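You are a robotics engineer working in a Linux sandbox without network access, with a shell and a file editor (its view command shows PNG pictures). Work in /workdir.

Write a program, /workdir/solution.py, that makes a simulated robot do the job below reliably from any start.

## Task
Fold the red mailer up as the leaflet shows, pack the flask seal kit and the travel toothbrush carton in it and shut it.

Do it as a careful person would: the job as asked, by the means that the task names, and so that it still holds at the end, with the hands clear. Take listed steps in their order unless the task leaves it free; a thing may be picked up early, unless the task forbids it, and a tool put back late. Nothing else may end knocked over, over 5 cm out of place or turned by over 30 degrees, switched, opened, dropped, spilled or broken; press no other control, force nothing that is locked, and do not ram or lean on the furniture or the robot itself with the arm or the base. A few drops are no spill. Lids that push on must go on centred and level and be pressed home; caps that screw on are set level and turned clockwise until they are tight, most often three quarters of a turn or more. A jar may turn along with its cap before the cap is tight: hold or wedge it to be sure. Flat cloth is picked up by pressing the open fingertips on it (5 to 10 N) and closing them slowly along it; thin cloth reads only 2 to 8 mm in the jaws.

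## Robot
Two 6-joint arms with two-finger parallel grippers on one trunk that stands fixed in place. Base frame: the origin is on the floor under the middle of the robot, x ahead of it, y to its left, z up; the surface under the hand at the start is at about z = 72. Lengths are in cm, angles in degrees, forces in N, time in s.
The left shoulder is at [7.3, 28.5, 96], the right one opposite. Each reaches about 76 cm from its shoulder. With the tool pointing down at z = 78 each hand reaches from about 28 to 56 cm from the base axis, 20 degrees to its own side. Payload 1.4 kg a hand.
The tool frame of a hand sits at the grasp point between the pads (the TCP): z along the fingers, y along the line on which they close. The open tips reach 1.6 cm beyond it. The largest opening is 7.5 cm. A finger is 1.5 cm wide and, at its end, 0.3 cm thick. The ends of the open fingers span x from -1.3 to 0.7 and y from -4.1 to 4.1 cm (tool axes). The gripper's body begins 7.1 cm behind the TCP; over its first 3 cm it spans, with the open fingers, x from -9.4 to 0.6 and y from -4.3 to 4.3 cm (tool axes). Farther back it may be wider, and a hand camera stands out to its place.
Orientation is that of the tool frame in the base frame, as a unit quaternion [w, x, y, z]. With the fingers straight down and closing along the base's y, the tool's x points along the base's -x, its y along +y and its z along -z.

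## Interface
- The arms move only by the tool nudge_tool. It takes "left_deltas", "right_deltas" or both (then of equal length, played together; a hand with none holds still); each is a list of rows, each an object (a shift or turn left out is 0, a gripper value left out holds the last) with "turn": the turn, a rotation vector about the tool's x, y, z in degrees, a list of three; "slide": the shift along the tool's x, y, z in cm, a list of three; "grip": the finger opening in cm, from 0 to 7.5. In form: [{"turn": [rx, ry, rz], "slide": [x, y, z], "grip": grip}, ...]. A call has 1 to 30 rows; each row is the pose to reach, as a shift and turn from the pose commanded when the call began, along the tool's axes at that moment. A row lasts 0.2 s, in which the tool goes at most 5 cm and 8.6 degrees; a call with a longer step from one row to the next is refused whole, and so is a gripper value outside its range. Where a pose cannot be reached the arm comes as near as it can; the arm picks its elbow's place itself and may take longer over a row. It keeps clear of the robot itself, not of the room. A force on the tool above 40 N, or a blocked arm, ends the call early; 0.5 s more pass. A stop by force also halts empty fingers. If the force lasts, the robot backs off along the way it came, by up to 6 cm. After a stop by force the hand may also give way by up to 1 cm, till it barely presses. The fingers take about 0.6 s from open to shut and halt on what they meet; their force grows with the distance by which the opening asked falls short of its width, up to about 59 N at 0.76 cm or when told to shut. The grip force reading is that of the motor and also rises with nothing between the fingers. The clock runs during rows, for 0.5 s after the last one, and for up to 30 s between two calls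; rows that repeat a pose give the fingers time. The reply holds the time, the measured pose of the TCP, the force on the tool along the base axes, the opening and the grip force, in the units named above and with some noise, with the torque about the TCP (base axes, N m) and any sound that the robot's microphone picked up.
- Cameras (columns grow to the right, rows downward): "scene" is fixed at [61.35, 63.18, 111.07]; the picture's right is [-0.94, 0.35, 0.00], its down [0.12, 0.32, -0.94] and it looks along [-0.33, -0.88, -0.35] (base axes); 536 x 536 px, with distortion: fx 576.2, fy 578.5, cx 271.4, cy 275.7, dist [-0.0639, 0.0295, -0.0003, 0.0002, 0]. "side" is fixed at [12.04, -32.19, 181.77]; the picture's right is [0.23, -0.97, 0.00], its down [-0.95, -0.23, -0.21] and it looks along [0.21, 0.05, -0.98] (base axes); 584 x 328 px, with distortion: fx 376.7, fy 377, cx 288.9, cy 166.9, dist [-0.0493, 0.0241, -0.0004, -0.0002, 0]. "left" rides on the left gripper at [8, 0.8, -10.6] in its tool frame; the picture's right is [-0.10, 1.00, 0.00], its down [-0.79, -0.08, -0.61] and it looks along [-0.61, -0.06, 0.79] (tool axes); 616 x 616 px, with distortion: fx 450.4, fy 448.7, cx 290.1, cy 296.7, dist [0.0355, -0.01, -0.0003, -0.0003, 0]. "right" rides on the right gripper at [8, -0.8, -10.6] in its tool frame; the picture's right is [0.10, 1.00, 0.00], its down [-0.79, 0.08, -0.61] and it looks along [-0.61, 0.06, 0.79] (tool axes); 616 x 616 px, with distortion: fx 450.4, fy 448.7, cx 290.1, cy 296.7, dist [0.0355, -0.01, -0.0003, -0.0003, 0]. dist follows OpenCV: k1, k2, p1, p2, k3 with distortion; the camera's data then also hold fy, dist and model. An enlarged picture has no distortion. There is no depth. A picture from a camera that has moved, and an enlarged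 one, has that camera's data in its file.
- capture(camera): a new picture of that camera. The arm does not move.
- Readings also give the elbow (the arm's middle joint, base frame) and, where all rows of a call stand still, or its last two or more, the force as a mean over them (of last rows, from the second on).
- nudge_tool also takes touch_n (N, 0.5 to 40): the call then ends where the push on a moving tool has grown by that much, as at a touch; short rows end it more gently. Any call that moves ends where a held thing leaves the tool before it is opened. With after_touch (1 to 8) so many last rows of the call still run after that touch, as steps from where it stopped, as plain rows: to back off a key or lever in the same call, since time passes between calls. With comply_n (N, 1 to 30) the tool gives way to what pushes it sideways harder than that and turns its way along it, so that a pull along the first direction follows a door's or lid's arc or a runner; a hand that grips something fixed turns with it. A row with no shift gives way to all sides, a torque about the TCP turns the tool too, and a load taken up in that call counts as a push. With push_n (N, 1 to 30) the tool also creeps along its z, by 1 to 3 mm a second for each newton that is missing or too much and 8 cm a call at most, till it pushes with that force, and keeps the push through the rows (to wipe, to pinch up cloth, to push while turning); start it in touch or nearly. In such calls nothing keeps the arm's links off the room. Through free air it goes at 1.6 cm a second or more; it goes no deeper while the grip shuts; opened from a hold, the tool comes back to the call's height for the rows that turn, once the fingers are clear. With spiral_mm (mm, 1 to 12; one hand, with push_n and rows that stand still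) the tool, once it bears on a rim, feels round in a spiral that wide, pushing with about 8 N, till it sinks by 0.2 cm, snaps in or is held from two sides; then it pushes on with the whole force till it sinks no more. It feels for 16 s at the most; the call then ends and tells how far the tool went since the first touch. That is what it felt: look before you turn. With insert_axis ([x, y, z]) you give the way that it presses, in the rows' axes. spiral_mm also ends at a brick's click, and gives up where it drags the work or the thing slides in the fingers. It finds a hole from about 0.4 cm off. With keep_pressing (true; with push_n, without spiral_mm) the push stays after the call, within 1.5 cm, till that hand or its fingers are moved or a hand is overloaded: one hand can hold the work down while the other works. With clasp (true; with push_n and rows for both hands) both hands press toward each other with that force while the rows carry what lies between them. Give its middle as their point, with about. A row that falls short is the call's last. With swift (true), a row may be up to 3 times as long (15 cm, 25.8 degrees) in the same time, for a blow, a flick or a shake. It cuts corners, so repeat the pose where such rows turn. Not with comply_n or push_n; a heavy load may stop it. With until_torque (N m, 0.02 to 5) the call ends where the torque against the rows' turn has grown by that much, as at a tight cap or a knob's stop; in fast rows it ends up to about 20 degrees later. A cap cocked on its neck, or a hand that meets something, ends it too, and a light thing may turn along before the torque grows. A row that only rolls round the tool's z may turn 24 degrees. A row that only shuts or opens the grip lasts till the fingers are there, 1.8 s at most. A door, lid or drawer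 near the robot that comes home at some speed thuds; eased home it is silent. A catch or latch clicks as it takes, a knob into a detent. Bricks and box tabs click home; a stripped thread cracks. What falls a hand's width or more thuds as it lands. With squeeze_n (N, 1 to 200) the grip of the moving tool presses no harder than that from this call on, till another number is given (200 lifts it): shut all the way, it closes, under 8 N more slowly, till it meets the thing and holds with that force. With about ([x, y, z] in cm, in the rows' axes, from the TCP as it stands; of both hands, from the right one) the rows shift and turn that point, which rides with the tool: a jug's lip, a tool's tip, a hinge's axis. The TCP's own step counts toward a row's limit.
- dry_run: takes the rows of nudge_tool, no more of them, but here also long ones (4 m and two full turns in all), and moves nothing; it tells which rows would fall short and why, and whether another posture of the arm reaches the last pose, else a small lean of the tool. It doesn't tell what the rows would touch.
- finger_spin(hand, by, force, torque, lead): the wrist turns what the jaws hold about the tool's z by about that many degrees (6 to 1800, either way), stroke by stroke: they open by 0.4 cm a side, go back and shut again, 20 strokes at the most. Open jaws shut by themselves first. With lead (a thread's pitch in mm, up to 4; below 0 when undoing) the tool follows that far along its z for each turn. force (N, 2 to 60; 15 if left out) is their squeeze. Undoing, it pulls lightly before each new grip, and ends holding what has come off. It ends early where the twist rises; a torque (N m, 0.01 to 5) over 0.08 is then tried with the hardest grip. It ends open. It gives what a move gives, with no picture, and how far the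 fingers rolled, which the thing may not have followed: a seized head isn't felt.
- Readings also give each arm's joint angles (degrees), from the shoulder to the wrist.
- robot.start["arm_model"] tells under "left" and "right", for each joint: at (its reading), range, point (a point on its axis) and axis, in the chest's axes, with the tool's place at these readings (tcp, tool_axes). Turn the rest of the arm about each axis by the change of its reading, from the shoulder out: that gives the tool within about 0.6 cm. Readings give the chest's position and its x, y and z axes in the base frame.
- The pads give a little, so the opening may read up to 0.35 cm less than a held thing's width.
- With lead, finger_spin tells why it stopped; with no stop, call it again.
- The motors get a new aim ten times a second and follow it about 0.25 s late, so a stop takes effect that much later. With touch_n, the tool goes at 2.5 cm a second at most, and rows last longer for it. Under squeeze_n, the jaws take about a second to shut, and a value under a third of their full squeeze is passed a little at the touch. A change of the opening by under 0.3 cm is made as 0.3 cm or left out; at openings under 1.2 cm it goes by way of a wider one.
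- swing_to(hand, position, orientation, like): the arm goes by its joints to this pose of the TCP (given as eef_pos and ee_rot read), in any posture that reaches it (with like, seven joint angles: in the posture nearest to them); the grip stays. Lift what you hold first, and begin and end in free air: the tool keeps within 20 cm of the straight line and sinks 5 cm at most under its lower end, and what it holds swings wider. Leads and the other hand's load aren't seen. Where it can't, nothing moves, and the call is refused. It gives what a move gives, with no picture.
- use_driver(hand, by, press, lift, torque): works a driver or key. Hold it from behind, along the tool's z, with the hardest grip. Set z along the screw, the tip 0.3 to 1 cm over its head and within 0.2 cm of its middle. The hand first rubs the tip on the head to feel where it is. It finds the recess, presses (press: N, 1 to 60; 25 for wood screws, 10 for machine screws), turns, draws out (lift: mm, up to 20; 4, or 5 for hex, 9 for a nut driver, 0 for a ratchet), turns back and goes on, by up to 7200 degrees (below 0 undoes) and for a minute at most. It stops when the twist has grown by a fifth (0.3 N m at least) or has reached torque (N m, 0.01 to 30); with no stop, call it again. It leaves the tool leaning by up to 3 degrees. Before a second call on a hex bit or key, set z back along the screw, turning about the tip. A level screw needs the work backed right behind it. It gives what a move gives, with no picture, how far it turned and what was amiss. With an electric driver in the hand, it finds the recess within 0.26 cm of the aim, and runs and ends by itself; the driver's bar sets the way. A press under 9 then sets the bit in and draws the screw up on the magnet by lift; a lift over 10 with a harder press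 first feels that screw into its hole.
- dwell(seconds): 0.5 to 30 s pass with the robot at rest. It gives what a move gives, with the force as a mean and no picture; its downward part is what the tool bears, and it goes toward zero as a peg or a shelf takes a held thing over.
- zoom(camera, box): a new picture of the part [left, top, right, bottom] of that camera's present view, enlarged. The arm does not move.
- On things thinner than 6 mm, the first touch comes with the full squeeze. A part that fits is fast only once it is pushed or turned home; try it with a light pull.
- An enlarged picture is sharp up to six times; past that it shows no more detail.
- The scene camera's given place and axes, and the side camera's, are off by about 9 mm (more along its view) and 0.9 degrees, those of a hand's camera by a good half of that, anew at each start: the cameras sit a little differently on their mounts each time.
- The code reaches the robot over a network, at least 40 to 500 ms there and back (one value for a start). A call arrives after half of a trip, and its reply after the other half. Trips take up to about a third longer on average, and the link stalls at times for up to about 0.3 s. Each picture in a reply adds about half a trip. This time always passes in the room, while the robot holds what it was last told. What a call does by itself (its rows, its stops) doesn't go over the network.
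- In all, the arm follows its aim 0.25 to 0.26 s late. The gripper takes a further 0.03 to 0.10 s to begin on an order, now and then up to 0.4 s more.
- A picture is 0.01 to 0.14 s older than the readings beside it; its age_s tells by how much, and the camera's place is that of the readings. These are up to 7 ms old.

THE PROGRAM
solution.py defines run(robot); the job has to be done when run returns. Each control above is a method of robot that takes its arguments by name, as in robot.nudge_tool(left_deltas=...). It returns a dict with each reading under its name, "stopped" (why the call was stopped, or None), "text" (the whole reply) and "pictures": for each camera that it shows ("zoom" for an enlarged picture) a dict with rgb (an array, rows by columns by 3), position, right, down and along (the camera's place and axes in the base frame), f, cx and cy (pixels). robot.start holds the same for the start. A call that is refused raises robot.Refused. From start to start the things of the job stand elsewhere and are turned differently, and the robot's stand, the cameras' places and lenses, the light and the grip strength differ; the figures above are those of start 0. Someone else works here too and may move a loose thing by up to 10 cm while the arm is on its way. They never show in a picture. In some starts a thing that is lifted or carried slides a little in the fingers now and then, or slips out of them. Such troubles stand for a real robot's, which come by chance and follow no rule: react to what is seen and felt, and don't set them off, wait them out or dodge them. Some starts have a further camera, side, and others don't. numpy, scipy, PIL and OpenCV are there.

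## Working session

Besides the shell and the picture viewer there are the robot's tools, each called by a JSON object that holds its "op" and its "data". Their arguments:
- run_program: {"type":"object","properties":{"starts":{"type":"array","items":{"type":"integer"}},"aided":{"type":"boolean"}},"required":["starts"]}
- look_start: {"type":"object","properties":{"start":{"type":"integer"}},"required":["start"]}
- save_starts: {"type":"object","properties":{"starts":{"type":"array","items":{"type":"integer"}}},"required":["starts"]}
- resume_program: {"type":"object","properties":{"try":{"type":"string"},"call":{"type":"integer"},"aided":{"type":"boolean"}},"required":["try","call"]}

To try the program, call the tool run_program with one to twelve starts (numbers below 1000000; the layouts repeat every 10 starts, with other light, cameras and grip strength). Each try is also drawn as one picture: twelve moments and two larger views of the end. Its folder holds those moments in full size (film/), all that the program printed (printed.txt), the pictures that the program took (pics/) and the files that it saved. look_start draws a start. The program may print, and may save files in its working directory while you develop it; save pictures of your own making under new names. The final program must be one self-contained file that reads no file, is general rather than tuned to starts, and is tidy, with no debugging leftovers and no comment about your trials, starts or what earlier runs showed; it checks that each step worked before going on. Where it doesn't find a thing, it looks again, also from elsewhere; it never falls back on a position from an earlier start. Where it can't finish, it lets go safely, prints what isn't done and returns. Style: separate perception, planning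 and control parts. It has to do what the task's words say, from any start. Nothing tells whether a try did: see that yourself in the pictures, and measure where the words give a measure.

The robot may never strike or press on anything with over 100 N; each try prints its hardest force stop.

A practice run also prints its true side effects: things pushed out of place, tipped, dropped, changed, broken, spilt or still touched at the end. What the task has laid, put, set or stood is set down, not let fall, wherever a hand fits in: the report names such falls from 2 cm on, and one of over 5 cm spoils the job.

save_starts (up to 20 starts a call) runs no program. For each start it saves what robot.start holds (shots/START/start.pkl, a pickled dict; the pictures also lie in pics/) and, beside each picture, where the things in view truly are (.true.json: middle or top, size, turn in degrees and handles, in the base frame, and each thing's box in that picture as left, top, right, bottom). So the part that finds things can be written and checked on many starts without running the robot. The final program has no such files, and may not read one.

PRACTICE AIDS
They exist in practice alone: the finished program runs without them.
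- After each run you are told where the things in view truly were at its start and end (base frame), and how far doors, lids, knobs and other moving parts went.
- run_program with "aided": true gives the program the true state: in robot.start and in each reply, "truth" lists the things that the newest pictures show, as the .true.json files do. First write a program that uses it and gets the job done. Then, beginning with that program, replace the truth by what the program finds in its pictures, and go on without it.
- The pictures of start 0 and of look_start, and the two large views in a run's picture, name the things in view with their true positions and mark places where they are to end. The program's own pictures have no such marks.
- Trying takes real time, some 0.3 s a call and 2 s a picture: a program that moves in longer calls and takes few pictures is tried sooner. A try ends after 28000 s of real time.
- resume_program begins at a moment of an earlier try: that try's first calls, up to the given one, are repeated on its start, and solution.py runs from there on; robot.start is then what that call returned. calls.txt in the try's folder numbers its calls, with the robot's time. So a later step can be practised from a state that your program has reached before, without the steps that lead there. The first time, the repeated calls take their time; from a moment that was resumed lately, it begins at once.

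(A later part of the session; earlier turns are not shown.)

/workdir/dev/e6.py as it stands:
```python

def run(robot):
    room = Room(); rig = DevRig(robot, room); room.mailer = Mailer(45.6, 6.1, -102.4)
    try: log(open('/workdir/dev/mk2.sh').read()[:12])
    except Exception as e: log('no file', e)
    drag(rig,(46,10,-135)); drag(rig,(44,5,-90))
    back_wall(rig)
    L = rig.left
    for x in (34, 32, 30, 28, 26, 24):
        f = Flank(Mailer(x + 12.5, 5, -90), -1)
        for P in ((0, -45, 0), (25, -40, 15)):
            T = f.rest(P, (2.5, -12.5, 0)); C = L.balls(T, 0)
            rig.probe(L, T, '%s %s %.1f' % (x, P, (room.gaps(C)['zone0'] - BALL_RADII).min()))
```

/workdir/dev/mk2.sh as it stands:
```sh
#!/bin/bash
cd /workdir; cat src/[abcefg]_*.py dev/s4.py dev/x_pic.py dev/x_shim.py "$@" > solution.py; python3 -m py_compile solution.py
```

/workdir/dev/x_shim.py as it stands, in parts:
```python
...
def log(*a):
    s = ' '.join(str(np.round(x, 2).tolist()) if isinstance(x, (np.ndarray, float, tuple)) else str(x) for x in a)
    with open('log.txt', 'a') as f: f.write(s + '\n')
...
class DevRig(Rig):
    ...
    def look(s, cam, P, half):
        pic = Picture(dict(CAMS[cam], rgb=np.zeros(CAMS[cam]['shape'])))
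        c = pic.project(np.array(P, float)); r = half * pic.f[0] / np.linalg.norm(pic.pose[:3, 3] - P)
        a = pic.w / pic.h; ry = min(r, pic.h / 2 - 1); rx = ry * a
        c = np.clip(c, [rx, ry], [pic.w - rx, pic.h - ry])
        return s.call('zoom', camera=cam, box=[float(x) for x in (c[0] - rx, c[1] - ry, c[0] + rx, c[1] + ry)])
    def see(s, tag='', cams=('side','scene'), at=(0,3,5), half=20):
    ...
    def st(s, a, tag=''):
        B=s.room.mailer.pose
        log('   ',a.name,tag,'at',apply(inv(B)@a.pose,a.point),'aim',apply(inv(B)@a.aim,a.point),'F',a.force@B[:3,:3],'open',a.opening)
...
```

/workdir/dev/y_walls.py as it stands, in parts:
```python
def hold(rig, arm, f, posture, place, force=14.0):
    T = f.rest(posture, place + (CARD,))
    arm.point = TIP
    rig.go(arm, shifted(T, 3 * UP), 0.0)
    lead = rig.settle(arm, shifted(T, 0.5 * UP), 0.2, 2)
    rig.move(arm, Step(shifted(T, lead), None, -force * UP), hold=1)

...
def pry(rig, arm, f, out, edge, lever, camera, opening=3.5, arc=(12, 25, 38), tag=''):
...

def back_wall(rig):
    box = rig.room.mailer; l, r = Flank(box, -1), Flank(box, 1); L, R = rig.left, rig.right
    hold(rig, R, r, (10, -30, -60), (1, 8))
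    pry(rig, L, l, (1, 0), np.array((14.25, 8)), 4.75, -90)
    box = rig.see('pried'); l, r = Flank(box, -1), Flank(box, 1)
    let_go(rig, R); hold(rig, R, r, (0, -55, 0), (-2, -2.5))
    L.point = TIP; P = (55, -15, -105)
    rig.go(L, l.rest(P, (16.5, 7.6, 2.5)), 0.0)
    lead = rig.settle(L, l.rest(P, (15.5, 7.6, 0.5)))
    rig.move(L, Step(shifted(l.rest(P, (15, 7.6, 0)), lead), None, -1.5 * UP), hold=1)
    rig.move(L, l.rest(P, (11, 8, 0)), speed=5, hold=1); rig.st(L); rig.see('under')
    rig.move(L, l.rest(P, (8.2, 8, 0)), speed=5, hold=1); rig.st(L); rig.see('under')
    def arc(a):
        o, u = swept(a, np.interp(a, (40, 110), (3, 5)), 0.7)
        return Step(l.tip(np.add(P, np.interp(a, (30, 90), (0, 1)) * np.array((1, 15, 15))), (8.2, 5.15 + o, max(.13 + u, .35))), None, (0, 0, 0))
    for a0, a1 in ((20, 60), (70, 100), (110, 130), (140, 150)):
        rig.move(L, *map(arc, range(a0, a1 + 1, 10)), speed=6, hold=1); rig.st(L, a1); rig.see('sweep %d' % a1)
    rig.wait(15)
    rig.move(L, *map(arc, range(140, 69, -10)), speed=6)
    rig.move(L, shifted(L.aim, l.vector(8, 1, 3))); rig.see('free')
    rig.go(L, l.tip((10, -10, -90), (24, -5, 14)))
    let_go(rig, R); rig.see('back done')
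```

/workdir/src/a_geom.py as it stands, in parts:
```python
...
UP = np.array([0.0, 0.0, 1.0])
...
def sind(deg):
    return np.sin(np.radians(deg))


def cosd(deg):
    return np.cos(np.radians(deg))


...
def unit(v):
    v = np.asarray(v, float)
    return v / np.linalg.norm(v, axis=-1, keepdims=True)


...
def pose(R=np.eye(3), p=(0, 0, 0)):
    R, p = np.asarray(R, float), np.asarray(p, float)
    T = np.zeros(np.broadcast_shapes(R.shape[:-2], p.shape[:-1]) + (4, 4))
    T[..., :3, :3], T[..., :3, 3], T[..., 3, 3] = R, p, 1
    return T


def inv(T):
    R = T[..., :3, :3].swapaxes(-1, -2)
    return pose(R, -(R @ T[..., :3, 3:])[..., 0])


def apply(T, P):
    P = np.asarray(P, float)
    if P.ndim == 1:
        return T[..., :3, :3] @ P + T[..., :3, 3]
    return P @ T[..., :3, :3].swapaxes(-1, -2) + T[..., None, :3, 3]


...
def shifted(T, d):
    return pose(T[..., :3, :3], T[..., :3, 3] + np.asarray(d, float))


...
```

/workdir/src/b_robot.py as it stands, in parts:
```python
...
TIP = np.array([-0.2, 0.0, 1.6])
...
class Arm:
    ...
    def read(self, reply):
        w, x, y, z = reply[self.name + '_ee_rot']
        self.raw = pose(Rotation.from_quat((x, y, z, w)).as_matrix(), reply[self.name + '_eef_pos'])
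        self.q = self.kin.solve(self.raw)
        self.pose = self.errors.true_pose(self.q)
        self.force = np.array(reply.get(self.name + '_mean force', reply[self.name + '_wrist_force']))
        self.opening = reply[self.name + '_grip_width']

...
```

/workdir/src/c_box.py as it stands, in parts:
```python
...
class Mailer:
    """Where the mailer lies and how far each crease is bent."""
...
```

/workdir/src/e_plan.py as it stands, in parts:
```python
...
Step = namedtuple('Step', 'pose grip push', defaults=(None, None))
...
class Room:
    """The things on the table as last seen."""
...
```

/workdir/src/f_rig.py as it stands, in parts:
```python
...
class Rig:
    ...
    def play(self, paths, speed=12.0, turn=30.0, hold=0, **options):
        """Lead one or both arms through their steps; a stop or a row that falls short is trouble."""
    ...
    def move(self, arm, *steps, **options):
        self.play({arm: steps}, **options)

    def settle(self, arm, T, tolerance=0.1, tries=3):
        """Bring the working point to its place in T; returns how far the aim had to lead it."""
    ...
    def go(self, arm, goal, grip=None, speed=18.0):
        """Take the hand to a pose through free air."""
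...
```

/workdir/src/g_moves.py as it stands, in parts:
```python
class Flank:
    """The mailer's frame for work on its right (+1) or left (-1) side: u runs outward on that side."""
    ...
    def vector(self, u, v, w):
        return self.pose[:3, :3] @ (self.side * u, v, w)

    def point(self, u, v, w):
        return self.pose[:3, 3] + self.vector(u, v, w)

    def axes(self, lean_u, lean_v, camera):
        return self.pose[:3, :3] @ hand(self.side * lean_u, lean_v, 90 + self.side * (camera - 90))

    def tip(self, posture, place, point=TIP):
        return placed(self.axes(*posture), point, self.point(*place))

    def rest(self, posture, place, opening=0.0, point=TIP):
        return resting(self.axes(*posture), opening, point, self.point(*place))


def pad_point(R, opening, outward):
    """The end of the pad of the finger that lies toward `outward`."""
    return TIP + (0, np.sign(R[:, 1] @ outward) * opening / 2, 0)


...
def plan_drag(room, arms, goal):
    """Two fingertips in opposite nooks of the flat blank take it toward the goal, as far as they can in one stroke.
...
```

{"op": "run_program", "data": {"starts": [4], "aided": true}}

```text
start 4: the program crashed; ended at 35 s after 18 calls; force stops 0; side effects: spares mailer back is still touched; picture: runs/024_start4/film.png
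truly, at the start (base frame, cm): red mailer middle [45.6, 6.1, 72.1], turned -102.0 degrees; flask seal kit middle [56.2, 40.2, 72.9], turned -168.0 degrees; red mailer inside top [46.0, 6.0, 72.3], turned -102.0 degrees; travel toothbrush carton middle [52.6, -21.5, 72.9], turned -156.0 degrees; red mailer right inner wall middle [41.3, -13.3, 72.1], turned to -0.0 degrees (shut 90.0, open 0.0); red mailer right wall top middle [42.0, -10.0, 72.1], turned to -0.0 degrees (shut 90.0, open 0.0); red mailer left inner wall middle [49.9, 25.5, 72.1], turned to -0.0 degrees (shut 90.0, open 0.0)
truly, at the end (base frame, cm): red mailer middle [43.5, 5.4, 72.2], turned -98.0 degrees; flask seal kit middle [56.2, 40.2, 72.9], turned -168.0 degrees; red mailer inside top [43.9, 5.3, 72.3], turned -98.0 degrees; travel toothbrush carton middle [52.6, -21.5, 72.9], turned -156.0 degrees; red mailer back wall middle [51.7, 4.2, 72.1], turned to 0.0 degrees (shut 90.0, open 0.0); red mailer left front ear middle [37.1, 18.2, 72.2], turned to -0.0 degrees (shut 90.0, open 0.0); red mailer lid middle [59.7, 3.0, 72.1], turned to 0.0 degrees (shut 90.0, open 0.0); red mailer right back ear middle [49.8, -7.4, 72.2], turned to 0.0 degrees (shut 90.0, open 0.0); red mailer left outer wall middle [45.4, 18.3, 72.2], turned to -0.0 degrees (shut 90.0, open 0.0); red mailer left wall top middle [45.9, 21.7, 72.2], turned to 0.0 degrees (shut 90.0, open 0.0); red mailer left inner wall middle [46.4, 25.1, 72.2], turned to 0.0 degrees (shut 90.0, open 0.0); red mailer left back ear middle [53.3, 15.8, 72.2], turned to 0.0 degrees (shut 90.0, open 0.0); red mailer right lid wing middle [58.1, -7.9, 72.2], turned to 0.0 degrees (shut 90.0, open 0.0); red mailer right outer wall middle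 [41.6, -7.5, 72.2], turned to 0.0 degrees (shut 90.0, open 0.0); red mailer front wall middle [35.3, 6.6, 72.2], turned to 0.0 degrees (shut 90.0, open 0.0); red mailer left lid wing middle [61.3, 13.9, 72.2], turned to 0.0 degrees (shut 90.0, open 0.0)
truly, parts that move: red mailer right inner wall turns from 90 (shut) to 0 (open) degrees: -0 at the start, -0 to -0 on the way, 0 at the end; red mailer right wall top turns from 90 (shut) to 0 (open) degrees: -0 at the start, -0 to -0 on the way, 0 at the end; red mailer left inner wall turns from 90 (shut) to 0 (open) degrees: -0 at the start, -0 to -0 on the way, 0 at the end; red mailer left front ear turns from 90 (shut) to 0 (open) degrees: -0 at the start, -0 to -0 on the way, -0 at the end; red mailer left wall top turns from 90 (shut) to 0 (open) degrees: -0 at the start, -0 to -0 on the way, 0 at the end; red mailer left outer wall turns from 90 (shut) to 0 (open) degrees: -0 at the start, -0 to -0 on the way, -0 at the end; red mailer left back ear turns from 90 (shut) to 0 (open) degrees: 0 at the start, 0 to 0 on the way, 0 at the end; red mailer front wall turns from 90 (shut) to 0 (open) degrees: 0 at the start, 0 to 0 on the way, 0 at the end
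Traceback (most recent call last):
  File "solution.py", line 835, in run
    back_wall(rig)
    ~~~~~~~~~^^^^^
  File "solution.py", line 810, in back_wall
    pry(rig, L, l, (1, 0), np.array((14.25, 8)), 4.75, -90)
    ~~~^^^^^^^^^^^^^^^^^^^^^^^^^^^^^^^^^^^^^^^^^^^^^^^^^^^^
  File "solution.py", line 798, in pry
    rig.go(arm, at(0.8, 3), opening)
    ~~~~~~^^^^^^^^^^^^^^^^^^^^^^^^^^
  File "solution.py", line 597, in go
    raise Trouble('a pose is out of the %s arm\'s reach' % arm.name)
<run_path>.Trouble: a pose is out of the left arm's reach
```

```bash
cd /workdir; cat > dev/lg <<'E'
#!/bin/bash
d=$(ls -d /workdir/runs/* | tail -1); [ -n "$1" ] && d=$(ls -d /workdir/runs/$(printf %03d $1)_*); cat $(find $d -name log.txt)
E
chmod +x dev/lg; dev/lg
```

```text
#!/bin/bash

    left down at [-16.08, -7.05, -0.0] aim [-16.05, -7.1, -0.02] F [0.17, 0.14, 2.6] open 0.0
    right down at [16.12, 6.97, 0.11] aim [16.05, 7.1, 0.01] F [-0.78, 0.75, 3.1] open 0.0
    left end at [-14.8, -5.88, 0.14] aim [-14.85, -5.9, 0.01] F [1.58, -4.67, 1.99] open 0.0
    right end at [14.2, 6.6, 0.1] aim [14.85, 5.9, -0.02] F [-2.41, 2.52, 1.91] open 0.0
wanted 46.0 10.0 -135.0
#8 dragged box 46.3 9.9 -132 
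    left down at [-15.97, -7.02, 0.05] aim [-16.05, -7.1, -0.0] F [-0.05, 0.36, 1.8] open 0.0
    right down at [16.11, 7.0, 0.04] aim [16.05, 7.1, -0.02] F [0.3, 0.27, 3.0] open 0.0
    left end at [-15.4, -4.0, 0.04] aim [-14.85, -5.9, -0.02] F [-2.05, 5.14, 1.0] open 0.0
    right end at [15.16, 2.83, 0.08] aim [14.85, 5.9, 0.03] F [3.16, -5.54, 3.75] open 0.0
wanted 44.0 5.0 -90.0
#14 dragged box 43.5 5.4 -98 
```

```bash
cd /workdir; cat > dev/y_drag.py <<'E'

def drag(rig, goal):
    way, strokes = plan_drag(rig.room, rig.arms, goal)
    B = way[0].pose[:3, :3]
    outs = {arm: B @ (*np.sign(nook), 0) for arm, (nook, _) in strokes.items()}
    for arm, (nook, poses) in strokes.items():
        arm.point = TIP
        rig.go(arm, shifted(poses[0], 1.2 * outs[arm] + 3 * UP), 0.0)
    rig.play({arm: [Step(shifted(poses[0], 1.2 * outs[arm] + 0.5 * UP)), Step(shifted(poses[0], 1.2 * outs[arm]), None, -1.5 * UP)] for arm, (nook, poses) in strokes.items()}, hold=1, speed=6)
    for a in rig.arms: rig.st(a, 'down')
    paths = {}
    for arm, (nook, poses) in strokes.items():
        ahead = unit(np.gradient(apply(poses, TIP), axis=0) * (1, 1, 0) + 1e-6)
        paths[arm] = [Step(T, None, -1.0 * UP - 2 * b.pose[:3, :3] @ unit((*nook, 0)) + 2 * d * (i > 0)) for i, (T, b, d) in enumerate(zip(poses, way, ahead))]
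    rig.play(paths, speed=6, hold=2)
    rig.room.mailer = way[-1]; B = way[-1].pose[:3, :3]
    for a in rig.arms: rig.st(a, 'end')
    rig.play({arm: [shifted(arm.aim, (apply(arm.aim, TIP) - apply(arm.pose, TIP)) * (1, 1, 0))] for arm in strokes}, speed=4, hold=2)
    for a in rig.arms: rig.st(a, 'end')
    rig.play({arm: [Step(shifted(arm.pose, 0.8 * B @ (*np.sign(nook), 0)), None, (0, 0, 0)), shifted(arm.pose, B @ (*(1.2 * np.sign(nook)), 4))] for arm, (nook, poses) in strokes.items()})
    log('wanted', way[-1].x, way[-1].y, way[-1].yaw); rig.see('dragged', ('side',))
E
sed -i 's/drag(rig,(44,5,-90))/drag(rig,(43,5,-88))/; /mk2/d; /no file/d' dev/e6.py; dev/mk2.sh dev/y_drag.py dev/y_walls.py dev/e6.py && python3 dev/mock2.py 4
```

```text
ok 78 calls 114 s robot 1 s cpu
```

{"op": "run_program", "data": {"starts": [4], "aided": true}}

```text
start 4: the program ran to its end; ended at 107 s after 83 calls; force stops 0; side effects: none; picture: runs/025_start4/film.png
truly, at the start (base frame, cm): red mailer middle [45.6, 6.1, 72.1], turned -102.0 degrees; flask seal kit middle [56.2, 40.2, 72.9], turned -168.0 degrees; red mailer inside top [46.0, 6.0, 72.3], turned -102.0 degrees; travel toothbrush carton middle [52.6, -21.5, 72.9], turned -156.0 degrees; red mailer right inner wall middle [41.3, -13.3, 72.1], turned to -0.0 degrees (shut 90.0, open 0.0); red mailer right wall top middle [42.0, -10.0, 72.1], turned to -0.0 degrees (shut 90.0, open 0.0); red mailer left inner wall middle [49.9, 25.5, 72.1], turned to -0.0 degrees (shut 90.0, open 0.0)
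truly, at the end (base frame, cm): red mailer middle [43.2, 4.0, 72.1], turned -95.0 degrees; flask seal kit middle [56.2, 40.2, 72.9], turned -168.0 degrees; red mailer inside top [43.6, 4.0, 72.3], turned -95.0 degrees; travel toothbrush carton middle [52.6, -21.5, 72.9], turned -156.0 degrees; red mailer front wall middle [34.9, 4.7, 72.2], turned to 0.0 degrees (shut 90.0, open 0.0); red mailer left front ear middle [36.1, 16.4, 72.2], turned to 0.1 degrees (shut 90.0, open 0.0); red mailer left outer wall middle [44.3, 17.0, 72.2], turned to 0.1 degrees (shut 90.0, open 0.0); red mailer back wall middle [51.5, 3.3, 72.2], turned to 0.0 degrees (shut 90.0, open 0.0); red mailer left wall top middle [44.6, 20.4, 72.2], turned to 0.1 degrees (shut 90.0, open 0.0); red mailer left back ear middle [52.3, 15.0, 72.2], turned to 0.0 degrees (shut 90.0, open 0.0); red mailer right front ear middle [34.0, -7.0, 72.2], turned to 0.0 degrees (shut 90.0, open 0.0); red mailer right outer wall middle [42.0, -8.9, 72.2], turned to 0.1 degrees (shut 90.0, open 0.0); red mailer left inner wall middle [44.9, 23.8, 72.2], turned to -0.0 degrees (shut 90.0, open 0.0); red mailer right back ear middle [50.3, -8.4, 72.2], turned to 0.1 degrees (shut 90.0, open 0.0); red mailer right wall top middle [41.7, -12.4, 72.2], turned to 0.0 degrees (shut 90.0, open 0.0); red mailer lid middle [59.6, 2.6, 72.1], turned to -0.0 degrees (shut 90.0, open 0.0)
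truly, parts that move: red mailer right inner wall turns from 90 (shut) to 0 (open) degrees: -0 at the start, -0 to -0 on the way, 0 at the end; red mailer right wall top turns from 90 (shut) to 0 (open) degrees: -0 at the start, -0 to -0 on the way, 0 at the end; red mailer left inner wall turns from 90 (shut) to 0 (open) degrees: -0 at the start, -0 to -0 on the way, -0 at the end; red mailer left front ear turns from 90 (shut) to 0 (open) degrees: -0 at the start, -0 to 1 on the way, 0.1 at the end; red mailer left wall top turns from 90 (shut) to 0 (open) degrees: -0 at the start, -0 to 0.1 on the way, 0.1 at the end; red mailer left outer wall turns from 90 (shut) to 0 (open) degrees: -0 at the start, -0 to 0.1 on the way, 0.1 at the end; red mailer left back ear turns from 90 (shut) to 0 (open) degrees: 0 at the start, 0 to 5.6 on the way, 0 at the end; red mailer front wall turns from 90 (shut) to 0 (open) degrees: 0 at the start, 0 to 0 on the way, 0 at the end
```

```bash
cd /workdir; dev/lg
```

```text
    left down at [-16.08, -7.01, -0.02] aim [-16.05, -7.1, -0.02] F [0.41, -1.86, 1.8] open 0.0
    right down at [16.03, 6.91, 0.14] aim [16.05, 7.1, 0.01] F [-0.34, 0.13, 2.0] open 0.0
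    left end at [-14.81, -4.36, 0.56] aim [-14.85, -5.9, 0.01] F [0.76, -1.65, 1.52] open 0.0
    right end at [13.88, 5.18, 0.13] aim [14.85, 5.9, -0.02] F [-1.36, 2.06, 0.77] open 0.0
    left end at [-14.58, -5.19, 0.4] aim [-14.89, -7.44, 0.01] F [0.66, 1.03, 0.63] open 0.0
    right end at [14.12, 5.41, 0.13] aim [15.82, 6.62, -0.02] F [-5.31, -0.25, 0.61] open 0.0
wanted 46.0 10.0 -135.0
#9 dragged box 46.0 11.2 -133 front_earL=1
    left down at [-15.97, -6.89, 0.04] aim [-16.05, -7.1, -0.0] F [-0.81, 1.02, 2.4] open 0.0
    right down at [16.18, 7.0, 0.07] aim [16.05, 7.1, -0.02] F [4.06, -1.13, 2.8] open 0.0
    left end at [-14.56, -5.52, 0.01] aim [-14.85, -5.9, -0.02] F [-0.38, 4.84, -0.1] open 0.0
    right end at [14.13, 6.7, 0.35] aim [14.85, 5.9, 0.03] F [3.68, -5.76, 1.49] open 0.0
    left end at [-14.57, -5.67, 0.02] aim [-15.14, -6.28, -0.02] F [-0.28, 4.34, 0.43] open 0.0
    right end at [14.23, 6.64, 0.26] aim [15.57, 5.1, 0.03] F [-2.7, 6.87, -0.85] open 0.0
wanted 43.0 5.0 -88.0
#16 dragged box 43.4 5.3 -87 
    left pushed at [-13.78, 7.94, 0.05] aim [-14.25, 8.0, 0.02] F [-5.77, -2.58, 1.75] open 3.54
    left 12 at [-13.84, 7.94, 0.51] aim [-14.15, 8.0, 1.01] F [-3.25, -2.73, -0.1] open 3.52
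#28 pry 12 box 43.4 5.3 -87 back_earL=6
    left 25 at [-12.36, 8.07, 2.18] aim [-13.8, 8.0, 2.04] F [-1.1, 3.86, -1.2] open 3.5
#30 pry 25 box 43.4 5.3 -87 
    left 38 at [-11.45, 7.82, 3.0] aim [-13.24, 8.0, 2.97] F [-1.46, -1.03, -0.2] open 3.5
#32 pry 38 box 43.4 5.3 -87 
#35 pried box 43.4 5.3 -87 
    left  at [-12.69, 8.93, 0.35] aim [-11.0, 8.0, 0.21] F [-5.84, 1.31, 0.8] open 0.0
#47 under box 43.3 4.5 -92 
    left  at [-10.07, 7.81, 0.44] aim [-9.67, 7.33, 0.21] F [-2.75, 4.31, -1.8] open 0.0
#50 under box 43.2 4.0 -95 
    left 60 at [-10.72, 6.31, 2.52] aim [-10.48, 6.41, 2.87] F [-0.49, 0.96, -1.8] open 0.0
#53 sweep 60 box 43.2 4.0 -95 
    left 100 at [-10.37, 3.78, 4.36] aim [-10.13, 3.92, 4.89] F [0.07, 1.51, -0.8] open 0.0
#56 sweep 100 box 43.2 4.0 -95 
    left 130 at [-10.0, 1.24, 4.0] aim [-9.78, 1.39, 4.41] F [-0.78, 2.04, -0.5] open 0.0
#59 sweep 130 box 43.2 4.0 -95 
    left 150 at [-9.9, 0.09, 3.01] aim [-9.6, 0.1, 3.24] F [-1.27, 0.69, -0.1] open 0.0
#62 sweep 150 box 43.2 4.0 -95 
#67 free box 43.2 4.0 -95 
#71 back done box 43.2 4.0 -95 
probe 34 (0, -45, 0) -0.0 ['left hand would fall short: row 1 (row 1: the arm would meet the other arm; short by 12.4 cm and 52.0 degrees; no clear posture reaches the last pose from here)']
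probe 34 (25, -40, 15) -1.6 ['left hand would fall short: row 1 (row 1: the arm would meet the other arm; short by 13.1 cm and 59.0 degrees; no clear posture reaches the last pose from here)']
probe 32 (0, -45, 0) -1.7 ['left hand would fall short: row 1 (row 1: the arm would meet the other arm; short by 12.9 cm and 53.0 degrees; no clear posture reaches the last pose from here)']
probe 32 (25, -40, 15) -3.3 ['left hand would fall short: row 1 (row 1: the arm would meet the other arm; short by 13.9 cm and 62.0 degrees; no clear posture reaches the last pose from here)']
probe 30 (0, -45, 0) -3.1 ['left hand would fall short: row 1 (row 1: the arm would meet the other arm; short by 14.2 cm and 58.0 degrees; no clear posture reaches the last pose from here)']
probe 30 (25, -40, 15) -3.6 ['left hand would fall short: row 1 (row 1: the arm would meet the other arm; short by 14.7 cm and 65.0 degrees; no clear posture reaches the last pose from here)']
probe 28 (0, -45, 0) -3.1 ['left hand would fall short: row 1 (row 1: the arm would meet the other arm; short by 15.3 cm and 61.0 degrees; no clear posture reaches the last pose from here)']
probe 28 (25, -40, 15) -3.6 ['left hand would fall short: row 1 (row 1: the arm would meet the other arm; short by 15.8 cm and 69.0 degrees; no clear posture reaches the last pose from here)']
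probe 26 (0, -45, 0) -3.2 ['left hand would fall short: row 1 (row 1: the arm would meet the other arm; short by 18.0 cm and 71.0 degrees; no clear posture reaches the last pose from here)']
probe 26 (25, -40, 15) -3.4 ['left hand would fall short: row 1 (row 1: the arm would meet the other arm; short by 17.4 cm and 75.0 degrees; no clear posture reaches the last pose from here)']
probe 24 (0, -45, 0) -3.2 ['left hand would fall short: row 1 (row 1: the arm would meet the other arm; short by 18.9 cm and 72.0 degrees; no clear posture reaches the last pose from here)']
probe 24 (25, -40, 15) -3.2 ['left hand would fall short: row 1 (row 1: the arm would meet the other arm; short by 18.2 cm and 76.0 degrees; no clear posture reaches the last pose from here)']
```

```bash
cd /workdir; python3 - <<'E'
import cv2,glob,numpy as np
fs=sorted(glob.glob('runs/025*/pics/0[0-9][0-9]_zoom.png')); print([f[-12:-9] for f in fs])
ims=[cv2.resize(cv2.imread(f)[230:430,40:300],None,fx=2.4,fy=2.4,interpolation=cv2.INTER_CUBIC) for f in fs[2:4]]+[cv2.resize(cv2.imread(fs[8]),(480,480))]
cv2.imwrite('/tmp/a.png',np.hstack(ims))
E
dev/lg 21 | head -20
```

```text
['012', '021', '036', '038', '040', '042', '043', '057', '058', '061', '062', '064', '065', '067', '068', '071', '072', '074', '075', '080', '081', '085', '086']
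at 150 [5.43, -0.19, 4.01] [6.38, -4.97, 4.18] [140.5, 10.7, 8.7] ([45.7, 6.3, 72.1], -102.0, 0)
held [5.44, -0.18, 4.03] [4.51, -2.93, 3.63] [140.4, 10.7, 8.7] ([45.7, 6.3, 72.1], -102.0, 0)
free [22.13, -0.08, 5.09] [-0.94, 3.26, -2.67] [83.1, 10.7, 8.7] ([45.7, 6.3, 72.1], -102.0, 0)
at 150 [5.47, -0.17, 4.06] [5.66, -4.92, 3.46] [139.9, 10.7, 8.7] ([45.7, 6.3, 72.1], -102.0, 0)
held [5.43, -0.16, 4.05] [3.82, -2.22, 3.23] [140.0, 10.7, 8.7] ([45.7, 6.3, 72.1], -102.0, 0)
free [21.95, -0.1, 4.98] [-0.72, 2.33, -1.4] [83.1, 10.6, 8.7] ([45.7, 6.3, 72.1], -102.0, 0)
```

View /tmp/a.png

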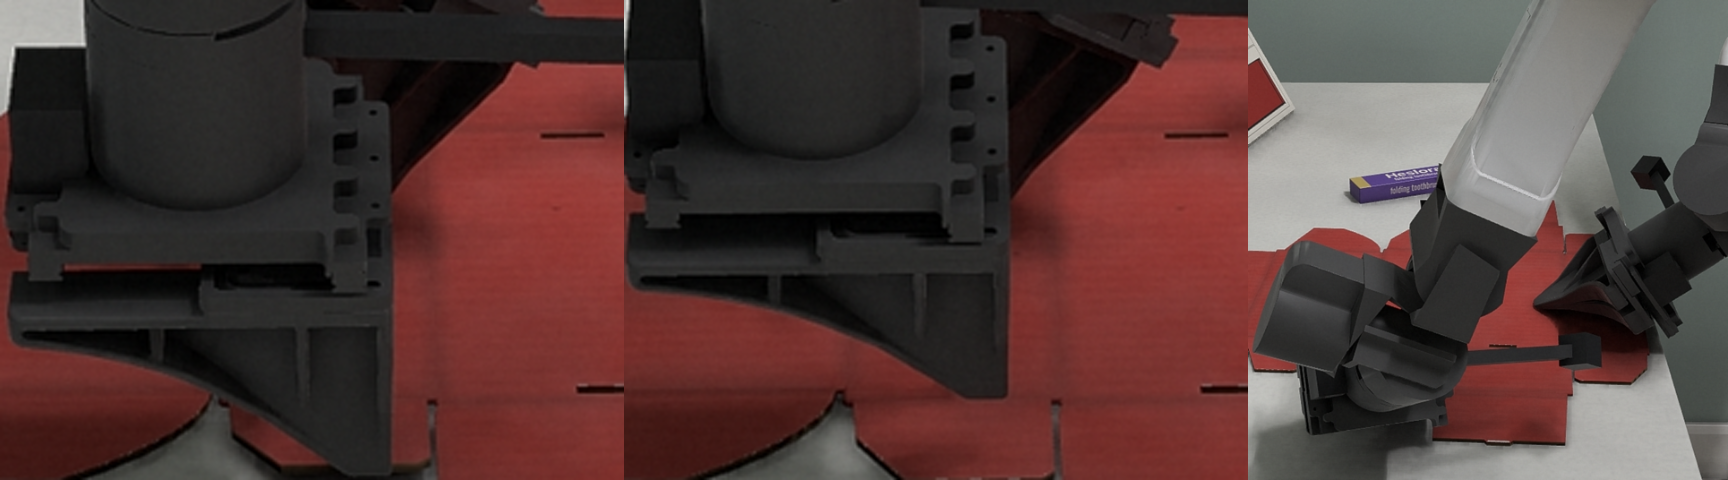

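```bash
cd /workdir; for n in 15 16 17 18 19 20; do echo == $n; dev/lg $n | cut -c1-130 | head -14; done; ls runs/020*/ runs/020*/*/ | head -30
```

```text
== 15
under [-4.66, -10.91, -1.87] [0.54, -1.66, 1.67] 0.0 ([37.5, 8.2, 72.1], -99.0, 0)
at -10 -2 [-4.72, -10.63, -1.95] [0.94, -0.27, 2.23] -0.0 ([37.5, 8.2, 72.1], -99.0, 0)
at -9.3 -1.5 [-4.92, -10.47, -1.95] [1.76, -0.66, -3.08] 0.4 ([37.6, 8.2, 72.1], -99.0, 0)
at -9 -1 [-5.04, -10.28, -1.57] [1.13, 0.17, -4.42] 3.2 ([37.7, 8.1, 72.1], -100.0, 0)
at -8.8 -0.5 [-5.18, -10.25, -1.19] [0.38, 1.54, -3.65] 4.4 ([37.8, 8.1, 72.1], -100.0, 0)
at -8.6 0 [-5.37, -10.16, -0.77] [-0.19, 1.43, -3.7] 5.6 ([37.9, 8.1, 72.1], -101.0, 0)
at -8.4 0.6 [-5.48, -10.1, -0.35] [-0.08, 1.04, -4.23] 6.3 ([38.0, 8.1, 72.1], -102.0, 0)
at -8.2 1.2 [-5.57, -10.16, -0.0] [-0.1, 0.53, -3.77] 7.2 ([38.0, 8.0, 72.1], -102.0, 0)
at -8 2 [-5.69, -10.12, 0.61] [-0.33, 1.21, -5.36] 9.3 ([38.1, 8.0, 72.2], -103.0, 0)
at -7.5 3 [-5.43, -8.97, 2.01] [0.22, -1.67, -5.87] 0.0 ([38.3, 8.0, 72.1], -104.0, 0)
at -7 4 [-4.95, -7.0, 4.04] [0.93, -0.21, -2.24] 0.0 ([38.3, 8.0, 72.1], -104.0, 0)
at -6 4.6 [-5.14, -6.1, 4.54] [1.57, -0.63, -3.59] 0.0 ([38.3, 8.0, 72.1], -104.0, 0)
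== 16
tipside [20.33, 2.3, 5.78]
above [23.37, 2.49, 0.58] [0.2, 0.04, 0.4] [0.0, -0.0, -0.0] ([45.6, 6.1, 72.1], -102.0, 0)
down [23.44, 2.25, 0.09] [1.49, -1.68, 3.67] [0.0, -0.0, -0.0] ([45.6, 6.1, 72.1], -102.0, 0)
pushed [22.71, 2.29, 0.18] [6.07, -1.74, 1.76] [0.0, -0.0, -0.0] ([45.6, 6.1, 72.1], -102.0, 0)
at 3 [22.71, 2.35, 0.57] [3.2, 1.73, -1.1] [1.5, 0.0, -0.0] ([45.6, 6.1, 72.1], -102.0, 0)
at 6 [22.68, 2.33, 1.29] [2.95, 0.55, -1.1] [2.8, 1.9, 1.7] ([45.6, 6.1, 72.1], -102.0, 0)
at 10 [22.63, 2.34, 2.1] [2.69, -0.13, -0.7] [5.1, 3.3, 3.0] ([45.6, 6.1, 72.1], -102.0, 0)
at 20 [21.49, 2.5, 4.4] [1.23, -1.88, -0.2] [0.1, 0.0, 0.3] ([45.6, 6.1, 72.1], -102.0, 0)
at 30 [20.55, 2.62, 6.34] [1.39, -0.72, -1.2] [0.1, 0.0, 0.3] ([45.6, 6.1, 72.1], -102.0, 0)
at 45 [18.46, 2.41, 9.05] [-0.4, -0.5, -0.4] [0.1, 0.0, 0.3] ([45.6, 6.1, 72.1], -102.0, 0)
at 60 [15.83, 2.49, 11.44] [2.37, -2.86, -0.8] [0.1, 0.0, 0.3] ([45.6, 6.1, 72.1], -102.0, 0)
== 17
pushed [22.7, 2.34, 0.2] [5.59, -1.42, 2.15] [0.0, -0.0, -0.0] ([45.6, 6.1, 72.1], -102.0, 0)
at 22.7 1.3 [22.72, 2.37, 0.96] [1.42, 2.87, -1.3] [2.2, 1.0, 0.8] ([45.6, 6.1, 72.1], -102.0, 0)
at 22 2.8 [22.47, 2.33, 2.58] [4.43, -1.07, 1.0] [4.6, 6.2, 5.8] ([45.6, 6.1, 72.1], -102.0, 0)
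at 20.8 4.5 [21.61, 2.35, 4.28] [3.36, 5.65, -2.5] [3.4, 15.8, 15.2] ([45.6, 6.1, 72.1], -102.0, 0)
at 19 6.3 [17.79, 2.43, 6.63] [0.88, 1.12, 0.2] [-0.0, 7.9, 6.2] ([45.6, 6.1, 72.1], -102.0, 0)
at 17 7.7 [15.48, 2.36, 8.16] [0.61, -0.89, -1.1] [-0.0, 7.9, 6.2] ([45.6, 6.1, 72.1], -102.0, 0)
at 15 8.6 [13.35, 2.47, 9.15] [-0.19, 1.8, 0.0] [-0.0, 7.9, 6.2] ([45.6, 6.1, 72.1], -102.0, 0)
free [16.89, 2.32, 13.69] [0.31, -0.03, -1.7] [-0.0, 7.9, 6.2] ([45.6, 6.1, 72.1], -102.0, 0)
later [16.88, 2.34, 13.72] [-0.31, 0.0, -0.8] [-0.0, 7.9, 6.2] ([45.6, 6.1, 72.1], -102.0, 0)
== 18
down [24.02, 0.08, 0.8] [0.56, -0.87, 1.27] [0.0, 7.9, 6.2] ([45.6, 6.1, 72.1], -102.0, 0)
under [22.34, -0.07, 0.72] [4.65, -4.08, 4.15] [-0.0, 8.2, 6.6] ([45.6, 6.2, 72.1], -102.0, 0)
15 [20.58, 0.13, 2.88] [1.41, 0.76, 2.03] [5.1, 17.3, 14.0] ([45.6, 6.2, 72.1], -102.0, 0)
35 [19.02, 0.02, 5.94] [0.84, 2.63, -3.23] [19.0, 20.0, 15.4] ([45.6, 6.2, 72.1], -102.0, 0)
45 [17.89, -0.2, 7.14] [1.1, 1.65, -3.46] [28.1, 20.0, 15.4] ([45.6, 6.2, 72.1], -102.0, 0)
free [20.26, -0.11, 2.91] [-0.77, -2.52, 2.35] [11.7, 11.8, 9.7] ([45.6, 6.2, 72.1], -102.0, 0)
== 19
start [26.11, -0.09, 3.76] [0.85, -3.4, 1.8] [10.3, 10.9, 9.0] ([45.6, 6.2, 72.1], -102.0, 0)
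65 [12.82, 0.1, 6.28] [4.9, -1.86, 6.43] [63.7, 13.2, 9.2] ([45.6, 6.2, 72.1], -102.0, 0)
free [19.11, 0.02, 5.8] [0.23, -0.95, 1.64] [29.1, 11.0, 9.1] ([45.6, 6.2, 72.1], -102.0, 0)
80 [10.68, -0.04, 6.9] [2.8, -1.44, 4.16] [83.0, 12.6, 9.2] ([45.6, 6.2, 72.1], -102.0, 0)
free [17.41, 0.14, 7.55] [-1.95, 3.32, -2.41] [40.1, 11.0, 9.0] ([45.6, 6.2, 72.1], -102.0, 0)
95 [9.37, 0.11, 6.33] [2.44, -2.41, 2.64] [95.1, 11.2, 9.0] ([45.6, 6.2, 72.1], -102.0, 0)
free [15.89, 0.21, 7.22] [-1.69, 3.09, -2.34] [47.2, 10.9, 8.9] ([45.6, 6.2, 72.1], -102.0, 0)
110 [8.0, 0.05, 6.08] [2.42, -1.94, 3.19] [108.1, 11.0, 8.9] ([45.7, 6.2, 72.1], -102.0, 0)
free [12.43, 0.09, 5.07] [-1.36, 2.91, -2.57] [65.6, 11.0, 8.9] ([45.7, 6.2, 72.1], -102.0, 0)
125 [7.09, -0.06, 4.83] [2.98, -1.77, 2.35] [121.3, 11.0, 8.9] ([45.7, 6.2, 72.1], -102.0, 0)
free [10.87, -0.01, 5.21] [-0.98, 1.56, -1.69] [81.9, 11.0, 8.9] ([45.7, 6.2, 72.1], -102.0, 0)
140 [5.92, -0.07, 4.05] [3.23, -2.6, 2.19] [135.9, 11.0, 8.9] ([45.7, 6.2, 72.1], -102.0, 0)
free [9.45, 0.0, 5.36] [-1.8, 2.1, -1.62] [97.6, 11.0, 8.9] ([45.7, 6.2, 72.1], -102.0, 0)
== 20
free [21.92, 0.2, 5.01] [-0.83, 3.07, -2.65] [72.7, 11.0, 8.9] ([45.7, 6.2, 72.1], -102.0, 0)
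20s [21.92, 0.17, 5.04] [-0.37, 1.33, -1.16] [72.7, 11.0, 8.9] ([45.7, 6.2, 72.1], -102.0, 0)
at 140 [5.73, -0.13, 4.34] [3.68, -3.09, 1.87] [135.5, 11.0, 8.9] ([45.7, 6.2, 72.1], -102.0, 0)
held [5.7, -0.12, 4.31] [1.98, -1.41, 1.24] [136.0, 11.0, 8.9] ([45.7, 6.2, 72.1], -102.0, 0)
free [22.08, 0.13, 5.1] [-0.32, 1.47, -2.41] [80.6, 10.9, 8.9] ([45.7, 6.2, 72.1], -102.0, 0)
at 140 [5.74, -0.07, 4.37] [4.49, -4.37, 2.24] [135.3, 10.9, 8.9] ([45.7, 6.2, 72.1], -102.0, 0)
free [21.82, 0.23, 4.83] [-0.63, 2.1, -1.29] [80.6, 10.9, 8.8] ([45.7, 6.2, 72.1], -102.0, 0)
at 160 [5.25, -0.09, 3.77] [9.34, -5.76, 8.27] [141.5, 10.9, 8.8] ([45.7, 6.2, 72.1], -102.0, 0)
free [21.83, 0.12, 4.9] [-0.86, 2.14, -1.95] [82.2, 10.8, 8.8] ([45.7, 6.2, 72.1], -102.0, 0)
at 170 [5.56, -0.11, 3.39] [9.58, -4.44, 11.44] [141.7, 10.8, 8.8] ([45.7, 6.3, 72.1], -102.0, 0)
free [21.87, 0.07, 4.86] [-0.63, 2.59, -2.73] [83.1, 10.7, 8.8] ([45.7, 6.3, 72.1], -102.0, 0)
runs/020_start4/:
calls.txt
film
film.png
id.pkl
log.txt
pics
printed.txt
shots.pkl
solution.py

runs/020_start4/film/:
00_33s.png
01_39s.png
02_46s.png
03_58s.png
04_65s.png
05_71s.png
06_78s.png
07_101s.png
08_125s.png
09_139s.png
10_146s.png
11_149s.png

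runs/020_start4/pics/:
107_zoom.json
107_zoom.png
110_zoom.json
110_zoom.png
```

```bash
cd /workdir; cat > dev/e7.py <<'E'

def run(robot):
    room = Room(); rig = DevRig(robot, room); room.mailer = box = Mailer(45.6, 6.1, -102.4)
    L, R = rig.arms; l, r = Flank(box, -1), Flank(box, 1)
    hold(rig, R, r, (25, -10, -30), (4, -8), 18)
    out = l.vector(1, 0, 0); first = True
    for lean, op, cam in ((12, 4, -90), (4, 7.4, -90), (28, 4, -90), (0, 0, -90), (20, 0, -90), (40, 0, -90), (-15, 0, -90), (0, 0, 0), (20, 0, 0)):
        for F in (2.5, 5, 9):
            A = l.axes(lean, 0, cam)
            L.point = pad_point(A, op, out) if op else (pad_point(A, 0.6, -out) if cam else TIP + (-0.7, 0, 0))
            at = lambda u, w: l.rest((lean, 0, cam), (14.25 + u, -7.8, w), op, L.point)
            if first: rig.go(L, at(0.8, 3), op); first = False
            rig.move(L, Step(at(0.8, 2), op, (0, 0, 0)))
            lead = rig.settle(L, at(0.7, 0.6), tries=1)
            rig.move(L, Step(shifted(at(0.6, 0), lead), None, -2 * UP), at(0.6, 0), Step(at(0, 0), None, -F * out - 2 * UP), hold=1, speed=4)
            pos = lambda: np.round(apply(inv(box.pose) @ L.pose, L.point)[[0, 2]] + (14.25, 0), 2).tolist()
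            res = [pos()]
            for k in range(3):
                rig.move(L, Step(at(-0.05, 0.5), None, -F * out), at(-.05, .9), hold=1, speed=2); res.append(pos())
                if k in (0, 2):
                    rig.look('scene', l.point(13, -8, 0), 5); res.append(rig.fresh.get('red mailer left front ear', {}).get('now'))
                if k < 2: rig.move(L, at(0, 0.1), speed=2)
            rig.move(L, Step(at(0, 0.2), None, -F * out), Step(at(0.8, 0.3), None, (0, 0, 0)), at(0.8, 2), speed=4)
            log(lean, op, cam, F, res)
    rig.see('end')
E
dev/mk2.sh dev/y_drag.py dev/y_walls.py dev/e7.py && python3 dev/mock2.py 4
```

```text
ok 305 calls 350 s robot 1 s cpu
```

{"op": "run_program", "data": {"starts": [4], "aided": true}}

```text
start 4: the program ran to its end; ended at 369 s after 333 calls; force stops 0; side effects: spares mailer front is still touched; picture: runs/026_start4/film.png
truly, at the start (base frame, cm): red mailer middle [45.6, 6.1, 72.1], turned -102.0 degrees; flask seal kit middle [56.2, 40.2, 72.9], turned -168.0 degrees; red mailer inside top [46.0, 6.0, 72.3], turned -102.0 degrees; travel toothbrush carton middle [52.6, -21.5, 72.9], turned -156.0 degrees; red mailer right inner wall middle [41.3, -13.3, 72.1], turned to -0.0 degrees (shut 90.0, open 0.0); red mailer right wall top middle [42.0, -10.0, 72.1], turned to -0.0 degrees (shut 90.0, open 0.0); red mailer left inner wall middle [49.9, 25.5, 72.1], turned to -0.0 degrees (shut 90.0, open 0.0)
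truly, at the end (base frame, cm): red mailer middle [45.6, 6.0, 72.2], turned -102.0 degrees; flask seal kit middle [56.2, 40.2, 72.9], turned -168.0 degrees; red mailer inside top [46.0, 6.0, 72.3], turned -102.0 degrees; travel toothbrush carton middle [52.6, -21.5, 72.9], turned -156.0 degrees; red mailer front wall middle [37.5, 7.8, 72.1], turned to -0.0 degrees (shut 90.0, open 0.0); red mailer left front ear middle [40.1, 19.3, 72.2], turned to 0.0 degrees (shut 90.0, open 0.0); red mailer right front ear middle [35.1, -3.7, 72.2], turned to 0.0 degrees (shut 90.0, open 0.0); red mailer left wall top middle [49.1, 22.1, 72.2], turned to -0.0 degrees (shut 90.0, open 0.0); red mailer left outer wall middle [48.4, 18.7, 72.2], turned to -0.0 degrees (shut 90.0, open 0.0); red mailer left inner wall middle [49.9, 25.5, 72.2], turned to 0.0 degrees (shut 90.0, open 0.0); red mailer right outer wall middle [42.8, -6.6, 72.2], turned to 0.0 degrees (shut 90.0, open 0.0); red mailer right wall top middle [42.0, -10.1, 72.2], turned to -0.0 degrees (shut 90.0, open 0.0); red mailer right inner wall middle [41.3, -13.4, 72.2], turned to -0.0 degrees (shut 90.0, open 0.0); red mailer left back ear middle [56.1, 15.8, 72.2], turned to -0.0 degrees (shut 90.0, open 0.0); red mailer back wall middle [53.7, 4.3, 72.2], turned to -0.0 degrees (shut 90.0, open 0.0); red mailer right back ear middle [51.0, -7.2, 72.2], turned to 0.0 degrees (shut 90.0, open 0.0)
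truly, parts that move: red mailer right inner wall turns from 90 (shut) to 0 (open) degrees: -0 at the start, -0 to -0 on the way, -0 at the end; red mailer right wall top turns from 90 (shut) to 0 (open) degrees: -0 at the start, -0 to -0 on the way, -0 at the end; red mailer left inner wall turns from 90 (shut) to 0 (open) degrees: -0 at the start, -0 to -0 on the way, 0 at the end; red mailer front wall turns from 90 (shut) to 0 (open) degrees: 0 at the start, 0 to 0 on the way, -0 at the end; red mailer right front ear turns from 90 (shut) to 0 (open) degrees: -0 at the start, -0 to -0 on the way, 0 at the end; red mailer right outer wall turns from 90 (shut) to 0 (open) degrees: -0 at the start, -0 to -0 on the way, 0 at the end; red mailer left front ear turns from 90 (shut) to 0 (open) degrees: -0 at the start, -0 to 7.7 on the way, 0 at the end; red mailer back wall turns from 90 (shut) to 0 (open) degrees: -0 at the start, -0 to -0 on the way, -0 at the end
```

```bash
cd /workdir; dev/lg
```

```text
12 4 -90 2.5 [[0.2, 0.08], [0.17, 0.41], 3.7, [0.17, 0.46], [0.18, 0.43], 4.0]
12 4 -90 5 [[0.25, 0.08], [0.25, 0.46], 5.2, [0.25, 0.45], [0.26, 0.48], 5.6]
12 4 -90 9 [[0.35, 0.08], [0.38, 0.51], 5.7, [0.38, 0.53], [0.41, 0.52], 5.2]
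4 7.4 -90 2.5 [[0.24, 0.03], [0.21, 0.41], 5.7, [0.21, 0.34], [0.21, 0.35], 4.8]
4 7.4 -90 5 [[0.27, 0.03], [0.31, 0.47], 6.3, [0.29, 0.42], [0.29, 0.4], 5.7]
4 7.4 -90 9 [[0.41, 0.04], [0.4, 0.46], 6.1, [0.4, 0.39], [0.42, 0.48], 6.3]
28 4 -90 2.5 [[0.19, 0.25], [0.48, 0.7], 0.4, [0.6, 0.62], [0.73, 0.73], 0.4]
28 4 -90 5 [[0.25, 0.22], [1.64, 0.95], 0.8, [2.07, 0.93], [1.92, 0.96], 0.8]
28 4 -90 9 [[0.35, 0.25], [0.4, 0.68], 5.1, [0.41, 0.67], [0.41, 0.66], 4.8]
0 0 -90 2.5 [[0.25, 0.0], [0.35, 0.45], 1.4, [0.78, 0.43], [0.9, 0.48], 1.0]
0 0 -90 5 [[0.32, 0.02], [0.34, 0.44], 5.8, [0.34, 0.49], [0.34, 0.45], 6.3]
0 0 -90 9 [[0.4, 0.03], [0.46, 0.46], 5.9, [0.47, 0.48], [0.43, 0.59], 7.2]
20 0 -90 2.5 [[0.3, 0.16], [0.64, 0.79], 1.2, [0.86, 0.74], [0.85, 0.8], 1.2]
20 0 -90 5 [[0.38, 0.23], [0.4, 0.68], 6.4, [0.41, 0.66], [0.41, 0.72], 6.9]
20 0 -90 9 [[0.45, 0.28], [0.53, 0.86], 7.3, [0.46, 0.68], [0.51, 0.75], 5.5]
40 0 -90 2.5 [[-0.19, 0.41], [0.54, 1.0], 0.8, [0.71, 1.1], [0.75, 1.02], 0.8]
40 0 -90 5 [[0.34, 0.42], [1.41, 1.33], 0.5, [1.45, 1.23], [1.45, 1.25], 0.5]
40 0 -90 9 [[0.42, 0.47], [3.06, 1.85], 0.4, [3.25, 1.88], [3.22, 1.91], 0.4]
-15 0 -90 2.5 [[0.11, -0.04], [0.29, 0.31], 0.6, [0.78, 0.38], [0.81, 0.33], 0.0]
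-15 0 -90 5 [[0.26, -0.05], [0.28, 0.38], 5.1, [0.29, 0.48], [0.29, 0.46], 5.8]
-15 0 -90 9 [[0.34, -0.04], [0.35, 0.45], 6.4, [0.37, 0.45], [0.42, 0.56], 7.7]
0 0 0 2.5 [[-0.17, -0.03], [0.61, 0.49], 0.3, [0.8, 0.46], [0.82, 0.45], 0.0]
0 0 0 5 [[0.45, -0.02], [1.54, 0.38], 0.1, [1.67, 0.36], [1.79, 0.41], 0.0]
0 0 0 9 [[0.54, 0.02], [2.95, 0.41], -0.0, [3.44, 0.51], [3.52, 0.51], 0.0]
20 0 0 2.5 [[-0.03, 0.53], [0.86, 1.01], 0.0, [0.9, 0.97], [0.9, 1.0], 0.0]
20 0 0 5 [[0.99, 0.59], [1.71, 1.11], 0.0, [1.94, 1.06], [1.91, 1.06], 0.0]
20 0 0 9 [[1.17, 0.68], [3.58, 1.34], 0.0, [3.62, 1.34], [3.67, 1.41], 0.0]
#333 end box 45.6 6.0 -102 
```

```bash
cd /workdir; python3 - <<'E'
s=open('/workdir/dev/y_walls.py').read()
i=s.index('def pry'); j=s.index('def back_wall')
s=s[:i]+'''def pry(rig, arm, f, out, edge, lever, camera, opening=4.5, top=40, lean=7, tilt=(0, 0), F=7):
    out = np.array(out, float); outward = f.vector(*out, 0)
    P = (*(lean * out + tilt), camera)
    arm.point = pad_point(f.axes(*P), opening, outward)
    def at(beyond, w):
        return f.rest(P, (*(edge + beyond * out), w), opening, arm.point)
    rig.go(arm, at(0.8, 3), opening)
    lead = rig.settle(arm, at(0.7, 0.6), tries=2)
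    rig.move(arm, Step(shifted(at(0.6, 0), lead), None, -2 * UP), Step(at(0, 0), None, -F * outward - 2 * UP), hold=2, speed=4); rig.st(arm, 'pushed')
    def arc(a):
        radial = cosd(a) * outward + sind(a) * UP; along = cosd(a) * UP - sind(a) * outward
        return Step(at(lever * (cosd(a) - 1), lever * sind(a)), None, -F * radial + along)
    rig.move(arm, *[arc(a) for a in np.linspace(3, top, 12)], speed=2.5, hold=1); rig.st(arm, 'top')
    rig.see('pry', ('scene',))
    rig.move(arm, Step(at(lever * (cosd(top) - 1) + 1.5, lever * sind(top) + 1.5), None, (0, 0, 0)), speed=5)

'''+s[j:]
open('/workdir/dev/y_walls.py','w').write(s)
s=open('/workdir/dev/e6.py').read()
s=s.replace("drag(rig,(46,10,-135)); ","").replace("    L = rig.left\n","    L = rig.left; rig.go(rig.right, Flank(room.mailer, 1).tip((10, -10, -90), (30, -5, 14)))\n")
open('/workdir/dev/e6.py','w').write(s)
E
dev/mk2.sh dev/y_drag.py dev/y_walls.py dev/e6.py && python3 dev/mock2.py 4
```

```text
ok 67 calls 107 s robot 1 s cpu
```

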